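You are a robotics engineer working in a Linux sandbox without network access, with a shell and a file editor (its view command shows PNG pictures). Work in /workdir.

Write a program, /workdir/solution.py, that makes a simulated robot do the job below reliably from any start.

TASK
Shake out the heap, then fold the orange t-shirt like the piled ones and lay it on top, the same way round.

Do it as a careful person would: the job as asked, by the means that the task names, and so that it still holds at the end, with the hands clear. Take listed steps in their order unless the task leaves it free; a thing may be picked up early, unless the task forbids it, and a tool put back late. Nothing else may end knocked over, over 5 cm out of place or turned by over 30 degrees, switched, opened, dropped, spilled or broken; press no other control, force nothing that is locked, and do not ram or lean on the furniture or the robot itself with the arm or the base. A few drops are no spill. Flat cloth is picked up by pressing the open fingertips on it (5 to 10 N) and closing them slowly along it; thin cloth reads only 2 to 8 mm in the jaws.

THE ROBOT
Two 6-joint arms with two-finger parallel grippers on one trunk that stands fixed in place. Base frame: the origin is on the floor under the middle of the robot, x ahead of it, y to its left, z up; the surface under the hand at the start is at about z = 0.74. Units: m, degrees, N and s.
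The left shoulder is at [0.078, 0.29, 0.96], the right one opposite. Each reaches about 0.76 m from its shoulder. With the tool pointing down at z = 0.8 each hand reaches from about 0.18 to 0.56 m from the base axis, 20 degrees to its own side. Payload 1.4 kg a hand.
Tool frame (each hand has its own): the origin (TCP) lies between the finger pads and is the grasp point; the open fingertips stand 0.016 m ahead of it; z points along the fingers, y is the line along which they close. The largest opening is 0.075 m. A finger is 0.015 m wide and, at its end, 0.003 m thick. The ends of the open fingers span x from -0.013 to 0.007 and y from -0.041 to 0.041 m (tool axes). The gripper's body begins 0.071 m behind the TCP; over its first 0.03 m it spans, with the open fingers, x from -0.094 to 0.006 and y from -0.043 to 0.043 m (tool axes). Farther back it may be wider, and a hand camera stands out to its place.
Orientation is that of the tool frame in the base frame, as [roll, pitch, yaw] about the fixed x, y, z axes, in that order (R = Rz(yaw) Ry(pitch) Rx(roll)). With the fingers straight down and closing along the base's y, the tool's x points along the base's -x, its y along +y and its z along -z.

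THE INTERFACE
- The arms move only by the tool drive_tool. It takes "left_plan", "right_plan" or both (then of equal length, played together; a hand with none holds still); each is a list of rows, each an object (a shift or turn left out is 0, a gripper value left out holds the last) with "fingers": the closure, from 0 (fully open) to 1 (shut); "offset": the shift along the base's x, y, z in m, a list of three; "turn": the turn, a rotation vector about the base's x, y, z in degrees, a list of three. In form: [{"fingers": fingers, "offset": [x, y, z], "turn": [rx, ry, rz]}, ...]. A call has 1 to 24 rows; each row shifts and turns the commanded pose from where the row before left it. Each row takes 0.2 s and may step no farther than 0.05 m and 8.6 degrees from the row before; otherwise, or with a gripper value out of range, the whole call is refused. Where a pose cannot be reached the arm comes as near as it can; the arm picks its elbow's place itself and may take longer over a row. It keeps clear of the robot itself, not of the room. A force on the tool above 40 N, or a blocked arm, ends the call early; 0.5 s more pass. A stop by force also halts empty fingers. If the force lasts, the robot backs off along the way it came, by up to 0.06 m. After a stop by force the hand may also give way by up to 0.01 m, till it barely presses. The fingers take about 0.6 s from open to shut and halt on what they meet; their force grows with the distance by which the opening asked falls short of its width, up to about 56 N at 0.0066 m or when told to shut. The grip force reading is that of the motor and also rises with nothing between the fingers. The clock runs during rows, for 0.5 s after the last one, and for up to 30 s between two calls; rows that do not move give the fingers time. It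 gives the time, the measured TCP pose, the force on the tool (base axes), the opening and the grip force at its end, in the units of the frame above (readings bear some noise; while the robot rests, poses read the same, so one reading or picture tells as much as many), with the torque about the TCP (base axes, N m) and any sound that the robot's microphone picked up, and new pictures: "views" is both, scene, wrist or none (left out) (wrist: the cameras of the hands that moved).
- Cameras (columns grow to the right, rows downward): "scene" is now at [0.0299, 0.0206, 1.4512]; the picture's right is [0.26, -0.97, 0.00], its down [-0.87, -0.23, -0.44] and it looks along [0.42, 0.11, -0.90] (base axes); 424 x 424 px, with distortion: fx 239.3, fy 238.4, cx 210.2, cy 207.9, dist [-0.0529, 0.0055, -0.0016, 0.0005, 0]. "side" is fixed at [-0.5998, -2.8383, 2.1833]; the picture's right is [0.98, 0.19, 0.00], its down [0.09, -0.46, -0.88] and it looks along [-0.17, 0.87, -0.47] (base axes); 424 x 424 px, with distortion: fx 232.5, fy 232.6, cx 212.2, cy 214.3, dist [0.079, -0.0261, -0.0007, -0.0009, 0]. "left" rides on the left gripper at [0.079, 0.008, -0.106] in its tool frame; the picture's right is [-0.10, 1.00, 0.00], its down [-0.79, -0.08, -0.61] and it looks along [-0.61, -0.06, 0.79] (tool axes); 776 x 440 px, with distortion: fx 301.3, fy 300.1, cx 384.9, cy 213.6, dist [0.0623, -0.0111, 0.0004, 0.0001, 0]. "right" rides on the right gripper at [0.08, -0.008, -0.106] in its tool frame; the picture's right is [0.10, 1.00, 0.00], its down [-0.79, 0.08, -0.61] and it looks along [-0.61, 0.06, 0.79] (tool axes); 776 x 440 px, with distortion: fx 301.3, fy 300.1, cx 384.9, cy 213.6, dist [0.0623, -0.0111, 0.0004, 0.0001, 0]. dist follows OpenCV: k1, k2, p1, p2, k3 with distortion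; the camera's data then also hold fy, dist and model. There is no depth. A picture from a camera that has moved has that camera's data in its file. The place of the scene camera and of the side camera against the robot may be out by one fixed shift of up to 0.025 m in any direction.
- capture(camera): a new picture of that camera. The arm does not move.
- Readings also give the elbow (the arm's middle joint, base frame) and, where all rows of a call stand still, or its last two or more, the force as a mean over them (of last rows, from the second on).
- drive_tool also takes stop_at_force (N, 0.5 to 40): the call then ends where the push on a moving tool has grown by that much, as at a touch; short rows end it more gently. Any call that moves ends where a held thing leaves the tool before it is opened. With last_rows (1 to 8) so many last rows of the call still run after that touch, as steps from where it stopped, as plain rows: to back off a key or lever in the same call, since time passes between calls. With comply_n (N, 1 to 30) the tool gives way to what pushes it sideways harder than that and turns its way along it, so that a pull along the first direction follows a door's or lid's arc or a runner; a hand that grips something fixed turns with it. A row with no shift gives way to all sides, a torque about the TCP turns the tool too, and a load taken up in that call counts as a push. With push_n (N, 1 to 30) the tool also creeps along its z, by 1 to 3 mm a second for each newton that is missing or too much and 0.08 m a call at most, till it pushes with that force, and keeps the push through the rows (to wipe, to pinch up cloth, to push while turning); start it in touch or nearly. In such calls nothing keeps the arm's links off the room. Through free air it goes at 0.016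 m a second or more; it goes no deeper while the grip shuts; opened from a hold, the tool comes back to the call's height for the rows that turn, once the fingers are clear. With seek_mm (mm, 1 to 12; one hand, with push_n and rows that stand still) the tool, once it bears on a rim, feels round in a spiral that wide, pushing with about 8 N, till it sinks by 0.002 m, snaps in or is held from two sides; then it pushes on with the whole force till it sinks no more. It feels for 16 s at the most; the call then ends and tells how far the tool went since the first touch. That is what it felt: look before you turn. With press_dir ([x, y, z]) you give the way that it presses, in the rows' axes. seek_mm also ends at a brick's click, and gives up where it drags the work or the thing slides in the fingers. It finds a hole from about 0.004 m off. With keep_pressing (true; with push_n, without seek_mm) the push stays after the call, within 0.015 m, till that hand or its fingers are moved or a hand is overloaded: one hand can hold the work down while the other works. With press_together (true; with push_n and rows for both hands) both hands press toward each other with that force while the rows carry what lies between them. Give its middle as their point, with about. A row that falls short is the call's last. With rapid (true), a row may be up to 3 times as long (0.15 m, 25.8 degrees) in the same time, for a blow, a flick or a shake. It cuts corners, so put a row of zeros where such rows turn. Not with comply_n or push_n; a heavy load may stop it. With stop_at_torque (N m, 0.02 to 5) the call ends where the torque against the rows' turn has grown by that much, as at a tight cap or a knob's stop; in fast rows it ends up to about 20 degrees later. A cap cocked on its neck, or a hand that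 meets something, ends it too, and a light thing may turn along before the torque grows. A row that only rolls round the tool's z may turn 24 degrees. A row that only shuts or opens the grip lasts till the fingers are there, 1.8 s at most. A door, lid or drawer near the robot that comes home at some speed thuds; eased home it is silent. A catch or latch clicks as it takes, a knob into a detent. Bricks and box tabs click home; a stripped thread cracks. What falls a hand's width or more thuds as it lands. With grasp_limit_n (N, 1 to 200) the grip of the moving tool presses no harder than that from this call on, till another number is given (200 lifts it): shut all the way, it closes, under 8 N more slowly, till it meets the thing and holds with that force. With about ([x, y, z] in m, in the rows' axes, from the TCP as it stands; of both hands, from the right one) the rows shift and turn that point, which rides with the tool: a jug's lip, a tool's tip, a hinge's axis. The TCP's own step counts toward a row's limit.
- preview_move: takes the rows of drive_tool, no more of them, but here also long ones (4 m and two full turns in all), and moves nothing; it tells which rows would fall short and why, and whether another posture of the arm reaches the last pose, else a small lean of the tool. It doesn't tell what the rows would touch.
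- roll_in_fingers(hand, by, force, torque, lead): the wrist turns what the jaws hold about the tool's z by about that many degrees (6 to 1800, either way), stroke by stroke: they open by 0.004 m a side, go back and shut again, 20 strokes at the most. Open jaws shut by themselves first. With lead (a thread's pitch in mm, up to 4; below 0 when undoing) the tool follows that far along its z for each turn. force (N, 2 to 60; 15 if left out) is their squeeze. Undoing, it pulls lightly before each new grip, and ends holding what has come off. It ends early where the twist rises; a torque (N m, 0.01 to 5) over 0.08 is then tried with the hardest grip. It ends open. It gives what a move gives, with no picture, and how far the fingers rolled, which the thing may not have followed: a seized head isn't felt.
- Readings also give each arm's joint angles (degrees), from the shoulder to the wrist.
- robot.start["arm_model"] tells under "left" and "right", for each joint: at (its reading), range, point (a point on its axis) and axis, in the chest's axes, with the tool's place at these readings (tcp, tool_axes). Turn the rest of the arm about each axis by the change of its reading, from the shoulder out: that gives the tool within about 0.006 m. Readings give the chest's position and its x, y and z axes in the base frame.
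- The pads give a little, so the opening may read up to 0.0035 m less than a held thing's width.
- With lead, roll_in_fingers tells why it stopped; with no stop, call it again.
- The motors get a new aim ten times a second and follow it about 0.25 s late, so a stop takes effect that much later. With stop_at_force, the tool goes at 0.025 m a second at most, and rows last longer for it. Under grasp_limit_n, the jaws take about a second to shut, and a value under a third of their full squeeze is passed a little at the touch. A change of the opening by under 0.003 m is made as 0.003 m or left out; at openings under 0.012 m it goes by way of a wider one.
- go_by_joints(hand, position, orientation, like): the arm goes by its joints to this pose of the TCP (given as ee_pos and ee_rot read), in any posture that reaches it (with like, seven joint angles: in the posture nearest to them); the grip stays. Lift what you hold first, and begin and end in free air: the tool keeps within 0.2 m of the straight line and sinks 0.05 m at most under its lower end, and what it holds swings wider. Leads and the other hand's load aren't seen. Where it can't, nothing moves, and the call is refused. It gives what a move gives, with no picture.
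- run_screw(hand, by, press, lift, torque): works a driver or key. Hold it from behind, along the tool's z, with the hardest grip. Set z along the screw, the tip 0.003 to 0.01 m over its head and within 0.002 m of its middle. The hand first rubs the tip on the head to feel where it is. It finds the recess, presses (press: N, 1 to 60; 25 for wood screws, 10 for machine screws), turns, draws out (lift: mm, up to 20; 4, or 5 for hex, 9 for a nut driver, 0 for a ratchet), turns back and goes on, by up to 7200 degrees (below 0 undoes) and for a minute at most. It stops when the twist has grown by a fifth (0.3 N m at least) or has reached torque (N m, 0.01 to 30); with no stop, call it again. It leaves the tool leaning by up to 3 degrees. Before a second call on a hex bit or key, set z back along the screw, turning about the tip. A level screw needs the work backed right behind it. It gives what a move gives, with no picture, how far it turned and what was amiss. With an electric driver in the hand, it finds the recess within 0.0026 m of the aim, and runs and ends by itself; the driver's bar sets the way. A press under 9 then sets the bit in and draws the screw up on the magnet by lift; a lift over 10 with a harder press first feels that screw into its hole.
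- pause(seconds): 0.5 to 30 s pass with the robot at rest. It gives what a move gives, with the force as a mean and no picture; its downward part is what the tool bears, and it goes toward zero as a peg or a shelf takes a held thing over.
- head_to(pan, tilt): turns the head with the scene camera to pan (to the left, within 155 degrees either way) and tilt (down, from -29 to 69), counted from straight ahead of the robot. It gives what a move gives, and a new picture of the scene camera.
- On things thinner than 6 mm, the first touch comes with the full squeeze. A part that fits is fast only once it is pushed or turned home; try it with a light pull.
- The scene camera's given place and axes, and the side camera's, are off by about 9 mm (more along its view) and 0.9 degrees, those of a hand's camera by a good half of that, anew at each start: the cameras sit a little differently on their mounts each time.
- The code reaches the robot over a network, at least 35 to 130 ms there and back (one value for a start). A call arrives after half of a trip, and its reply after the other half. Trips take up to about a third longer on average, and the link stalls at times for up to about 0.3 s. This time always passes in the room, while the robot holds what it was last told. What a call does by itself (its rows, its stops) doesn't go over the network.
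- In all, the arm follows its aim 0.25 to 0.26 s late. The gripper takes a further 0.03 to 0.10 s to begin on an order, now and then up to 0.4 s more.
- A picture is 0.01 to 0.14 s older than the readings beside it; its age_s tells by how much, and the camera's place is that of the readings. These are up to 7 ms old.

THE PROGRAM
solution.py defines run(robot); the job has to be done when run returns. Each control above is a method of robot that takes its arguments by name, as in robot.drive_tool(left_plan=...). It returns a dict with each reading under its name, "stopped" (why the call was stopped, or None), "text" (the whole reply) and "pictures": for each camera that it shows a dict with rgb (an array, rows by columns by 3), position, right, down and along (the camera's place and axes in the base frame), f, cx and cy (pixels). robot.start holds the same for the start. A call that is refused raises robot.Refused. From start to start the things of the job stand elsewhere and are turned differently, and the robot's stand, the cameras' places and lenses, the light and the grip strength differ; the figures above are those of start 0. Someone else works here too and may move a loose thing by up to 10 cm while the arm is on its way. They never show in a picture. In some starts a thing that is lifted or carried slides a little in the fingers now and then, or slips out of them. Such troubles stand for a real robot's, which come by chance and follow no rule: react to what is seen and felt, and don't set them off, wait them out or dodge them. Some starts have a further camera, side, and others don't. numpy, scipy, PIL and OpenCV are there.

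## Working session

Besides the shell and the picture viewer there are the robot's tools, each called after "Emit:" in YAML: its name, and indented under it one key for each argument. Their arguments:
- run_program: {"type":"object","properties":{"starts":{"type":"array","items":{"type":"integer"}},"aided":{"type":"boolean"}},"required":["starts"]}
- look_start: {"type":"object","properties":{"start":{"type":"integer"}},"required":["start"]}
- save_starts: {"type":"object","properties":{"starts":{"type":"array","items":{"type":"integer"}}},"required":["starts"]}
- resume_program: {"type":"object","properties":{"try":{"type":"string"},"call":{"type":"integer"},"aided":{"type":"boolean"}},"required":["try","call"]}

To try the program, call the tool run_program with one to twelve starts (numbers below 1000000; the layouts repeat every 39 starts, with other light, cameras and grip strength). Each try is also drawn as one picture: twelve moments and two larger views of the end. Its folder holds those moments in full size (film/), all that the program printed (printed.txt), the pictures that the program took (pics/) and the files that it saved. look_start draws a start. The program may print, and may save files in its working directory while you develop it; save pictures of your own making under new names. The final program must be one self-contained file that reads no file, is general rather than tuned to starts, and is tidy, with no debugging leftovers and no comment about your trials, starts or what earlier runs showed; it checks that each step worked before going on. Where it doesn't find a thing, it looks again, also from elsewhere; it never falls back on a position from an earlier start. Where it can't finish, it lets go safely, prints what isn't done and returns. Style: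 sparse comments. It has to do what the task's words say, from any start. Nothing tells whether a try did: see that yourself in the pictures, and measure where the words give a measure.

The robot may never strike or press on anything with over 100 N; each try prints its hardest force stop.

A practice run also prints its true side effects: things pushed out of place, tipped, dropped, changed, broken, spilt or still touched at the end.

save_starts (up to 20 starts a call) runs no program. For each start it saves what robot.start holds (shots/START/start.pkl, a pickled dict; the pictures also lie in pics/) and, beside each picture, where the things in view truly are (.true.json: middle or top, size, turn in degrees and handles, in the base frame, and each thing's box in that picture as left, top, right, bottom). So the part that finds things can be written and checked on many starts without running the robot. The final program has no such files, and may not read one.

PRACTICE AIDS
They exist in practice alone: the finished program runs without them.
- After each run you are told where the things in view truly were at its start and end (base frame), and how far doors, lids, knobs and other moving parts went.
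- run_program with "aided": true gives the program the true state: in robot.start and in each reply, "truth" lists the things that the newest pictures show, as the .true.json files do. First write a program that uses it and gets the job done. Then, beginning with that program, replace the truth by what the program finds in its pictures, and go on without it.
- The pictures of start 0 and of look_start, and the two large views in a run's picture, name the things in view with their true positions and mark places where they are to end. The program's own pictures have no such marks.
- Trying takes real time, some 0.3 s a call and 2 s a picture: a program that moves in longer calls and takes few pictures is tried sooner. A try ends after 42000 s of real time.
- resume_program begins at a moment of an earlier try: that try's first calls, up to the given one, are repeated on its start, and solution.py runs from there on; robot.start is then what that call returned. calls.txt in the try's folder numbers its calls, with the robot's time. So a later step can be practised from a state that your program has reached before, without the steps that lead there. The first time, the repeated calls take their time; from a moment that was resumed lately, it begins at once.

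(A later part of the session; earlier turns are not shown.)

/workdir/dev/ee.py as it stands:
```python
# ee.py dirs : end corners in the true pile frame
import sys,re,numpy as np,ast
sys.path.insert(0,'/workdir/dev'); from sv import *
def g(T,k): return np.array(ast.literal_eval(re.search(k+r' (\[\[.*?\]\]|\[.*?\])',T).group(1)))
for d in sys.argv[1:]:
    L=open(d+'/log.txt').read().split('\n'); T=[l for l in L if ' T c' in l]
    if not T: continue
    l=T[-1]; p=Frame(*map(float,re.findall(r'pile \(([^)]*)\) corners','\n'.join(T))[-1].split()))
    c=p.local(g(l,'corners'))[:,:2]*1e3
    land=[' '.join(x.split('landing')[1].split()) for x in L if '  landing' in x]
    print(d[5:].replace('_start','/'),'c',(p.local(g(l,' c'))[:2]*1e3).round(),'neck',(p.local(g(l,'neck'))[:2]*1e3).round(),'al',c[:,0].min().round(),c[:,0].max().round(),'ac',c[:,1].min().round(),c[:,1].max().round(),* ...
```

Emit:
run_program:
  starts: [235,236,237,242,245,246,247,248,259,263,264,265]
  aided: true

```text
start 235: the program ran to its end; ended at 278 s after 110 calls; force stops 0; side effects: none; picture: runs/061_start235/film.png
truly, at the start (base frame, m): orange baby t-shirt middle [0.498, 0.038, 0.742], its own corners (two of the hem, then the upper outer ends) [[0.31, 0.165, 0.742], [0.321, -0.104, 0.744], [0.594, -0.167, 0.743], [0.576, 0.251, 0.743]], the middle of its top edge [0.658, 0.045, 0.742], 100% lying open; folded teal t-shirt middle [0.431, -0.394, 0.794], turned -63.0 degrees; folded blue t-shirt middle [0.433, -0.39, 0.774], turned -63.0 degrees; folded cream t-shirt middle [0.432, -0.393, 0.754], turned -64.0 degrees; clothes tray middle [0.432, -0.393, 0.746], turned -63.0 degrees
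truly, at the end (base frame, m): orange baby t-shirt middle [0.416, -0.395, 0.819], its own corners (two of the hem, then the upper outer ends) [[0.438, -0.355, 0.809], [0.476, -0.405, 0.814], [0.441, -0.377, 0.822], [0.446, -0.384, 0.805]], the middle of its top edge [0.516, -0.366, 0.804], 31% lying open; folded teal t-shirt middle [0.43, -0.394, 0.794], turned -64.0 degrees; folded blue t-shirt middle [0.432, -0.389, 0.774], turned -63.0 degrees; folded cream t-shirt middle [0.432, -0.393, 0.754], turned -64.0 degrees; clothes tray middle [0.432, -0.393, 0.746], turned -63.0 degrees
!! 88 stack>drape right hand out of reach, appro
END c [-13.   5.] top 0.839 neck [ 90. -13.]

start 236: the program ran to its end; ended at 272 s after 109 calls; force stops 0; side effects: none; picture: runs/061_start236/film.png
truly, at the start (base frame, m): orange baby t-shirt middle [0.504, 0.199, 0.742], its own corners (two of the hem, then the upper outer ends) [[0.307, 0.31, 0.742], [0.341, 0.043, 0.744], [0.617, 0.002, 0.743], [0.566, 0.417, 0.743]], the middle of its top edge [0.664, 0.219, 0.742], 100% lying open; folded teal t-shirt middle [0.42, -0.261, 0.794], turned -70.0 degrees; folded blue t-shirt middle [0.422, -0.254, 0.774], turned -70.0 degrees; folded cream t-shirt middle [0.421, -0.258, 0.754], turned -71.0 degrees; clothes tray middle [0.42, -0.26, 0.746], turned -70.0 degrees
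truly, at the end (base frame, m): orange baby t-shirt middle [0.416, -0.272, 0.819], its own corners (two of the hem, then the upper outer ends) [[0.43, -0.189, 0.816], [0.496, -0.291, 0.817], [0.433, -0.243, 0.827], [0.431, -0.242, 0.809]], the middle of its top edge [0.506, -0.259, 0.806], 29% lying open; folded teal t-shirt middle [0.42, -0.268, 0.794], turned -70.0 degrees; folded blue t-shirt middle [0.422, -0.261, 0.774], turned -70.0 degrees; folded cream t-shirt middle [0.421, -0.264, 0.754], turned -71.0 degrees
END c [-5. -2.] top 0.841 neck [ 84. -21.]

start 237: the program ran to its end; ended at 319 s after 130 calls; force stops 0; side effects: none; picture: runs/061_start237/film.png
truly, at the start (base frame, m): orange baby t-shirt middle [0.411, 0.136, 0.742], its own corners (two of the hem, then the upper outer ends) [[0.251, 0.295, 0.742], [0.212, 0.029, 0.744], [0.468, -0.084, 0.743], [0.528, 0.33, 0.743]], the middle of its top edge [0.571, 0.112, 0.742], 100% lying open; folded teal t-shirt middle [0.327, -0.293, 0.794], turned -93.0 degrees; folded blue t-shirt middle [0.33, -0.294, 0.774], turned -92.0 degrees; folded cream t-shirt middle [0.327, -0.298, 0.754], turned -93.0 degrees; clothes tray middle [0.328, -0.293, 0.746], turned -93.0 degrees
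truly, at the end (base frame, m): orange baby t-shirt middle [0.281, -0.286, 0.819], its own corners (two of the hem, then the upper outer ends) [[0.353, -0.301, 0.81], [0.323, -0.259, 0.819], [0.308, -0.253, 0.835], [0.272, -0.272, 0.816]], the middle of its top edge [0.367, -0.27, 0.806], 25% lying open; folded teal t-shirt middle [0.327, -0.293, 0.794], turned -93.0 degrees; folded blue t-shirt middle [0.33, -0.294, 0.774], turned -92.0 degrees; folded cream t-shirt middle [0.327, -0.298, 0.754], turned -93.0 degrees; clothes tray middle [0.328, -0.293, 0.746], turned -93.0 degrees
Missed the fingers got no hold of the fold
Not done: the shirt sticks out beyond the pile
Not done: the shirt does not cover the pile
END c [-46.   5.] top 0.846 neck [39. 25.]

start 242: the program ran to its end; ended at 256 s after 104 calls; force stops 0; side effects: none; picture: runs/061_start242/film.png
truly, at the start (base frame, m): orange baby t-shirt middle [0.479, 0.204, 0.742], its own corners (two of the hem, then the upper outer ends) [[0.283, 0.315, 0.742], [0.315, 0.048, 0.744], [0.592, 0.007, 0.743], [0.541, 0.422, 0.743]], the middle of its top edge [0.639, 0.223, 0.742], 100% lying open; folded teal t-shirt middle [0.404, -0.201, 0.794], turned -96.0 degrees; folded blue t-shirt middle [0.407, -0.205, 0.774], turned -96.0 degrees; folded cream t-shirt middle [0.404, -0.208, 0.754], turned -97.0 degrees; clothes tray middle [0.405, -0.201, 0.746], turned -96.0 degrees
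truly, at the end (base frame, m): orange baby t-shirt middle [0.395, -0.197, 0.816], its own corners (two of the hem, then the upper outer ends) [[0.46, -0.175, 0.806], [0.441, -0.272, 0.811], [0.421, -0.164, 0.82], [0.449, -0.218, 0.805]], the middle of its top edge [0.49, -0.216, 0.805], 30% lying open

start 245: the program ran to its end; ended at 287 s after 112 calls; force stops 0; side effects: none; picture: runs/061_start245/film.png
truly, at the start (base frame, m): orange baby t-shirt middle [0.477, 0.036, 0.742], its own corners (two of the hem, then the upper outer ends) [[0.341, 0.217, 0.742], [0.265, -0.041, 0.744], [0.502, -0.189, 0.743], [0.621, 0.211, 0.743]], the middle of its top edge [0.632, -0.01, 0.742], 100% lying open; folded teal t-shirt middle [0.493, -0.383, 0.794], turned -81.0 degrees; folded blue t-shirt middle [0.497, -0.376, 0.774], turned -80.0 degrees
truly, at the end (base frame, m): orange baby t-shirt middle [0.485, -0.38, 0.821], its own corners (two of the hem, then the upper outer ends) [[0.54, -0.367, 0.806], [0.537, -0.382, 0.812], [0.503, -0.384, 0.827], [0.493, -0.367, 0.818]], the middle of its top edge [0.571, -0.387, 0.806], 26% lying open; folded teal t-shirt middle [0.493, -0.383, 0.794], turned -81.0 degrees; folded blue t-shirt middle [0.497, -0.376, 0.774], turned -80.0 degrees; folded cream t-shirt middle [0.495, -0.379, 0.754], turned -81.0 degrees; clothes tray middle [0.494, -0.382, 0.746], turned -81.0 degrees
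END c [-7.  4.] top 0.844 neck [ 76. -16.]

start 246: the program ran to its end; ended at 282 s after 109 calls; force stops 0; side effects: none; picture: runs/061_start246/film.png
truly, at the start (base frame, m): orange baby t-shirt middle [0.427, 0.252, 0.742], its own corners (two of the hem, then the upper outer ends) [[0.304, 0.442, 0.742], [0.21, 0.19, 0.744], [0.436, 0.025, 0.743], [0.583, 0.417, 0.743]], the middle of its top edge [0.578, 0.195, 0.742], 100% lying open; folded teal t-shirt middle [0.368, -0.177, 0.794], turned -100.0 degrees; folded blue t-shirt middle [0.371, -0.183, 0.774], turned -99.0 degrees; folded cream t-shirt middle [0.368, -0.186, 0.754], turned -101.0 degrees; clothes tray middle [0.369, -0.176, 0.746], turned -100.0 degrees
truly, at the end (base frame, m): orange baby t-shirt middle [0.339, -0.182, 0.819], its own corners (two of the hem, then the upper outer ends) [[0.399, -0.168, 0.811], [0.374, -0.248, 0.818], [0.361, -0.169, 0.825], [0.361, -0.174, 0.817]], the middle of its top edge [0.425, -0.208, 0.806], 27% lying open

start 247: the program ran to its end; ended at 290 s after 113 calls; force stops 0; side effects: none; picture: runs/061_start247/film.png
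truly, at the start (base frame, m): orange baby t-shirt middle [0.373, 0.141, 0.742], its own corners (two of the hem, then the upper outer ends) [[0.214, 0.301, 0.742], [0.173, 0.035, 0.744], [0.429, -0.079, 0.743], [0.492, 0.334, 0.743]], the middle of its top edge [0.533, 0.116, 0.742], 100% lying open; folded teal t-shirt middle [0.324, -0.296, 0.794], turned -63.0 degrees; folded blue t-shirt middle [0.325, -0.292, 0.774], turned -62.0 degrees; folded cream t-shirt middle [0.325, -0.295, 0.754], turned -64.0 degrees; clothes tray middle [0.325, -0.295, 0.746], turned -63.0 degrees
truly, at the end (base frame, m): orange baby t-shirt middle [0.313, -0.297, 0.818], its own corners (two of the hem, then the upper outer ends) [[0.348, -0.266, 0.809], [0.387, -0.313, 0.812], [0.334, -0.273, 0.821], [0.322, -0.253, 0.814]], the middle of its top edge [0.401, -0.255, 0.806], 30% lying open; folded teal t-shirt middle [0.324, -0.296, 0.794], turned -63.0 degrees; folded blue t-shirt middle [0.325, -0.292, 0.774], turned -62.0 degrees; folded cream t-shirt middle [0.324, -0.295, 0.754], turned -64.0 degrees; clothes tray middle [0.324, -0.295, 0.746], turned -63.0 degrees
END c [-10.   4.] top 0.839 neck [87.  2.]

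start 248: the program ran to its end; ended at 326 s after 129 calls; force stops 0; side effects: none; picture: runs/061_start248/film.png
truly, at the start (base frame, m): orange baby t-shirt middle [0.467, 0.064, 0.742], its own corners (two of the hem, then the upper outer ends) [[0.28, 0.192, 0.742], [0.289, -0.077, 0.744], [0.561, -0.142, 0.743], [0.547, 0.276, 0.743]], the middle of its top edge [0.627, 0.07, 0.742], 100% lying open; folded teal t-shirt middle [0.372, -0.405, 0.794], turned -64.0 degrees; folded blue t-shirt middle [0.374, -0.4, 0.774], turned -64.0 degrees; folded cream t-shirt middle [0.373, -0.403, 0.754], turned -65.0 degrees; clothes tray middle [0.373, -0.404, 0.746], turned -64.0 degrees; pizza box right side middle [0.434, 0.102, 0.571], turned to 0.0 degrees (shut 90.0, open 0.0); pizza box middle [0.545, 0.102, 0.571], turned 180.0 degrees
truly, at the end (base frame, m): orange baby t-shirt middle [0.363, -0.404, 0.817], its own corners (two of the hem, then the upper outer ends) [[0.39, -0.369, 0.806], [0.431, -0.466, 0.814], [0.381, -0.394, 0.82], [0.369, -0.366, 0.813]], the middle of its top edge [0.462, -0.374, 0.795], 32% lying open; folded teal t-shirt middle [0.372, -0.405, 0.794], turned -64.0 degrees; folded blue t-shirt middle [0.374, -0.4, 0.774], turned -64.0 degrees; folded cream t-shirt middle [0.373, -0.403, 0.754], turned -65.0 degrees; clothes tray middle [0.373, -0.404, 0.746], turned -64.0 degrees
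truly, parts that move: pizza box right side turns from 90 (shut) to 0 (open) degrees: 0 at the start, 0 to 0 on the way, 0 at the end
!! 66 fold_hem>unclasp left hand out of reach, approa
Missed the fingers got no hold of the fold
Missed the fingers got no hold of the fold
END c [-8.  5.] top 0.844 neck [ 94. -12.]

start 259: the program ran to its end; ended at 285 s after 110 calls; force stops 0; side effects: none; picture: runs/061_start259/film.png
truly, at the start (base frame, m): orange baby t-shirt middle [0.438, 0.084, 0.742], its own corners (two of the hem, then the upper outer ends) [[0.223, 0.156, 0.742], [0.307, -0.1, 0.744], [0.587, -0.087, 0.743], [0.457, 0.31, 0.743]], the middle of its top edge [0.591, 0.134, 0.742], 100% lying open; folded teal t-shirt middle [0.314, -0.289, 0.794], turned -89.0 degrees; folded blue t-shirt middle [0.32, -0.287, 0.774], turned -88.0 degrees; folded cream t-shirt middle [0.316, -0.291, 0.754], turned -90.0 degrees; clothes tray middle [0.315, -0.288, 0.746], turned -89.0 degrees
truly, at the end (base frame, m): orange baby t-shirt middle [0.319, -0.279, 0.817], its own corners (two of the hem, then the upper outer ends) [[0.374, -0.285, 0.814], [0.381, -0.318, 0.822], [0.37, -0.265, 0.817], [0.347, -0.254, 0.814]], the middle of its top edge [0.406, -0.286, 0.798], 29% lying open; folded teal t-shirt middle [0.314, -0.289, 0.794], turned -89.0 degrees; folded blue t-shirt middle [0.319, -0.287, 0.774], turned -88.0 degrees; folded cream t-shirt middle [0.316, -0.291, 0.754], turned -90.0 degrees; clothes tray middle [0.315, -0.288, 0.746], turned -89.0 degrees
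END c [ 5. 10.] top 0.839 neck [92.  1.]

start 263: the program ran to its end; ended at 299 s after 116 calls; force stops 0; side effects: none; picture: runs/061_start263/film.png
truly, at the start (base frame, m): orange baby t-shirt middle [0.403, 0.232, 0.742], its own corners (two of the hem, then the upper outer ends) [[0.278, 0.42, 0.742], [0.187, 0.167, 0.744], [0.415, 0.006, 0.743], [0.556, 0.399, 0.743]], the middle of its top edge [0.555, 0.177, 0.742], 100% lying open; folded teal t-shirt middle [0.385, -0.164, 0.794], turned -75.0 degrees; folded blue t-shirt middle [0.389, -0.157, 0.774], turned -75.0 degrees; folded cream t-shirt middle [0.387, -0.16, 0.754], turned -76.0 degrees; clothes tray middle [0.386, -0.163, 0.746], turned -76.0 degrees
truly, at the end (base frame, m): orange baby t-shirt middle [0.382, -0.154, 0.818], its own corners (two of the hem, then the upper outer ends) [[0.415, -0.11, 0.81], [0.444, -0.173, 0.812], [0.395, -0.129, 0.816], [0.416, -0.136, 0.805]], the middle of its top edge [0.478, -0.152, 0.794], 28% lying open

start 264: the program ran to its end; ended at 279 s after 113 calls; force stops 0; side effects: none; picture: runs/061_start264/film.png
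truly, at the start (base frame, m): orange baby t-shirt middle [0.396, 0.023, 0.742], its own corners (two of the hem, then the upper outer ends) [[0.25, 0.196, 0.742], [0.188, -0.066, 0.744], [0.434, -0.2, 0.743], [0.53, 0.207, 0.743]], the middle of its top edge [0.553, -0.014, 0.742], 100% lying open; folded teal t-shirt middle [0.285, -0.333, 0.794], turned -87.0 degrees; folded blue t-shirt middle [0.29, -0.33, 0.774], turned -86.0 degrees; folded cream t-shirt middle [0.287, -0.334, 0.754], turned -88.0 degrees; clothes tray middle [0.286, -0.333, 0.746], turned -87.0 degrees
truly, at the end (base frame, m): orange baby t-shirt middle [0.271, -0.319, 0.817], its own corners (two of the hem, then the upper outer ends) [[0.305, -0.277, 0.809], [0.322, -0.354, 0.813], [0.318, -0.305, 0.807], [0.296, -0.292, 0.81]], the middle of its top edge [0.378, -0.325, 0.802], 33% lying open; folded teal t-shirt middle [0.285, -0.333, 0.794], turned -87.0 degrees; folded blue t-shirt middle [0.29, -0.33, 0.774], turned -86.0 degrees; folded cream t-shirt middle [0.287, -0.334, 0.754], turned -88.0 degrees; clothes tray middle [0.286, -0.333, 0.746], turned -87.0 degrees
Not done: the shirt sticks out beyond the pile
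END c [-13.  15.] top 0.846 neck [93.  3.]

start 265: the program ran to its end; ended at 303 s after 116 calls; force stops 0; side effects: none; picture: runs/061_start265/film.png
truly, at the start (base frame, m): orange baby t-shirt middle [0.448, 0.187, 0.742], its own corners (two of the hem, then the upper outer ends) [[0.231, 0.25, 0.742], [0.325, -0.002, 0.744], [0.603, 0.022, 0.743], [0.457, 0.414, 0.743]], the middle of its top edge [0.599, 0.244, 0.742], 100% lying open; folded teal t-shirt middle [0.344, -0.212, 0.794], turned -79.0 degrees; folded blue t-shirt middle [0.348, -0.205, 0.774], turned -78.0 degrees; folded cream t-shirt middle [0.346, -0.209, 0.754], turned -79.0 degrees; clothes tray middle [0.345, -0.211, 0.746], turned -79.0 degrees
truly, at the end (base frame, m): orange baby t-shirt middle [0.32, -0.21, 0.819], its own corners (two of the hem, then the upper outer ends) [[0.356, -0.18, 0.806], [0.363, -0.201, 0.809], [0.355, -0.165, 0.817], [0.346, -0.221, 0.814]], the middle of its top edge [0.423, -0.193, 0.806], 28% lying open; folded teal t-shirt middle [0.344, -0.212, 0.794], turned -79.0 degrees; folded blue t-shirt middle [0.348, -0.205, 0.774], turned -78.0 degrees; folded cream t-shirt middle [0.346, -0.209, 0.754], turned -79.0 degrees
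END c [-23.   7.] top 0.843 neck [81.  4.]
```

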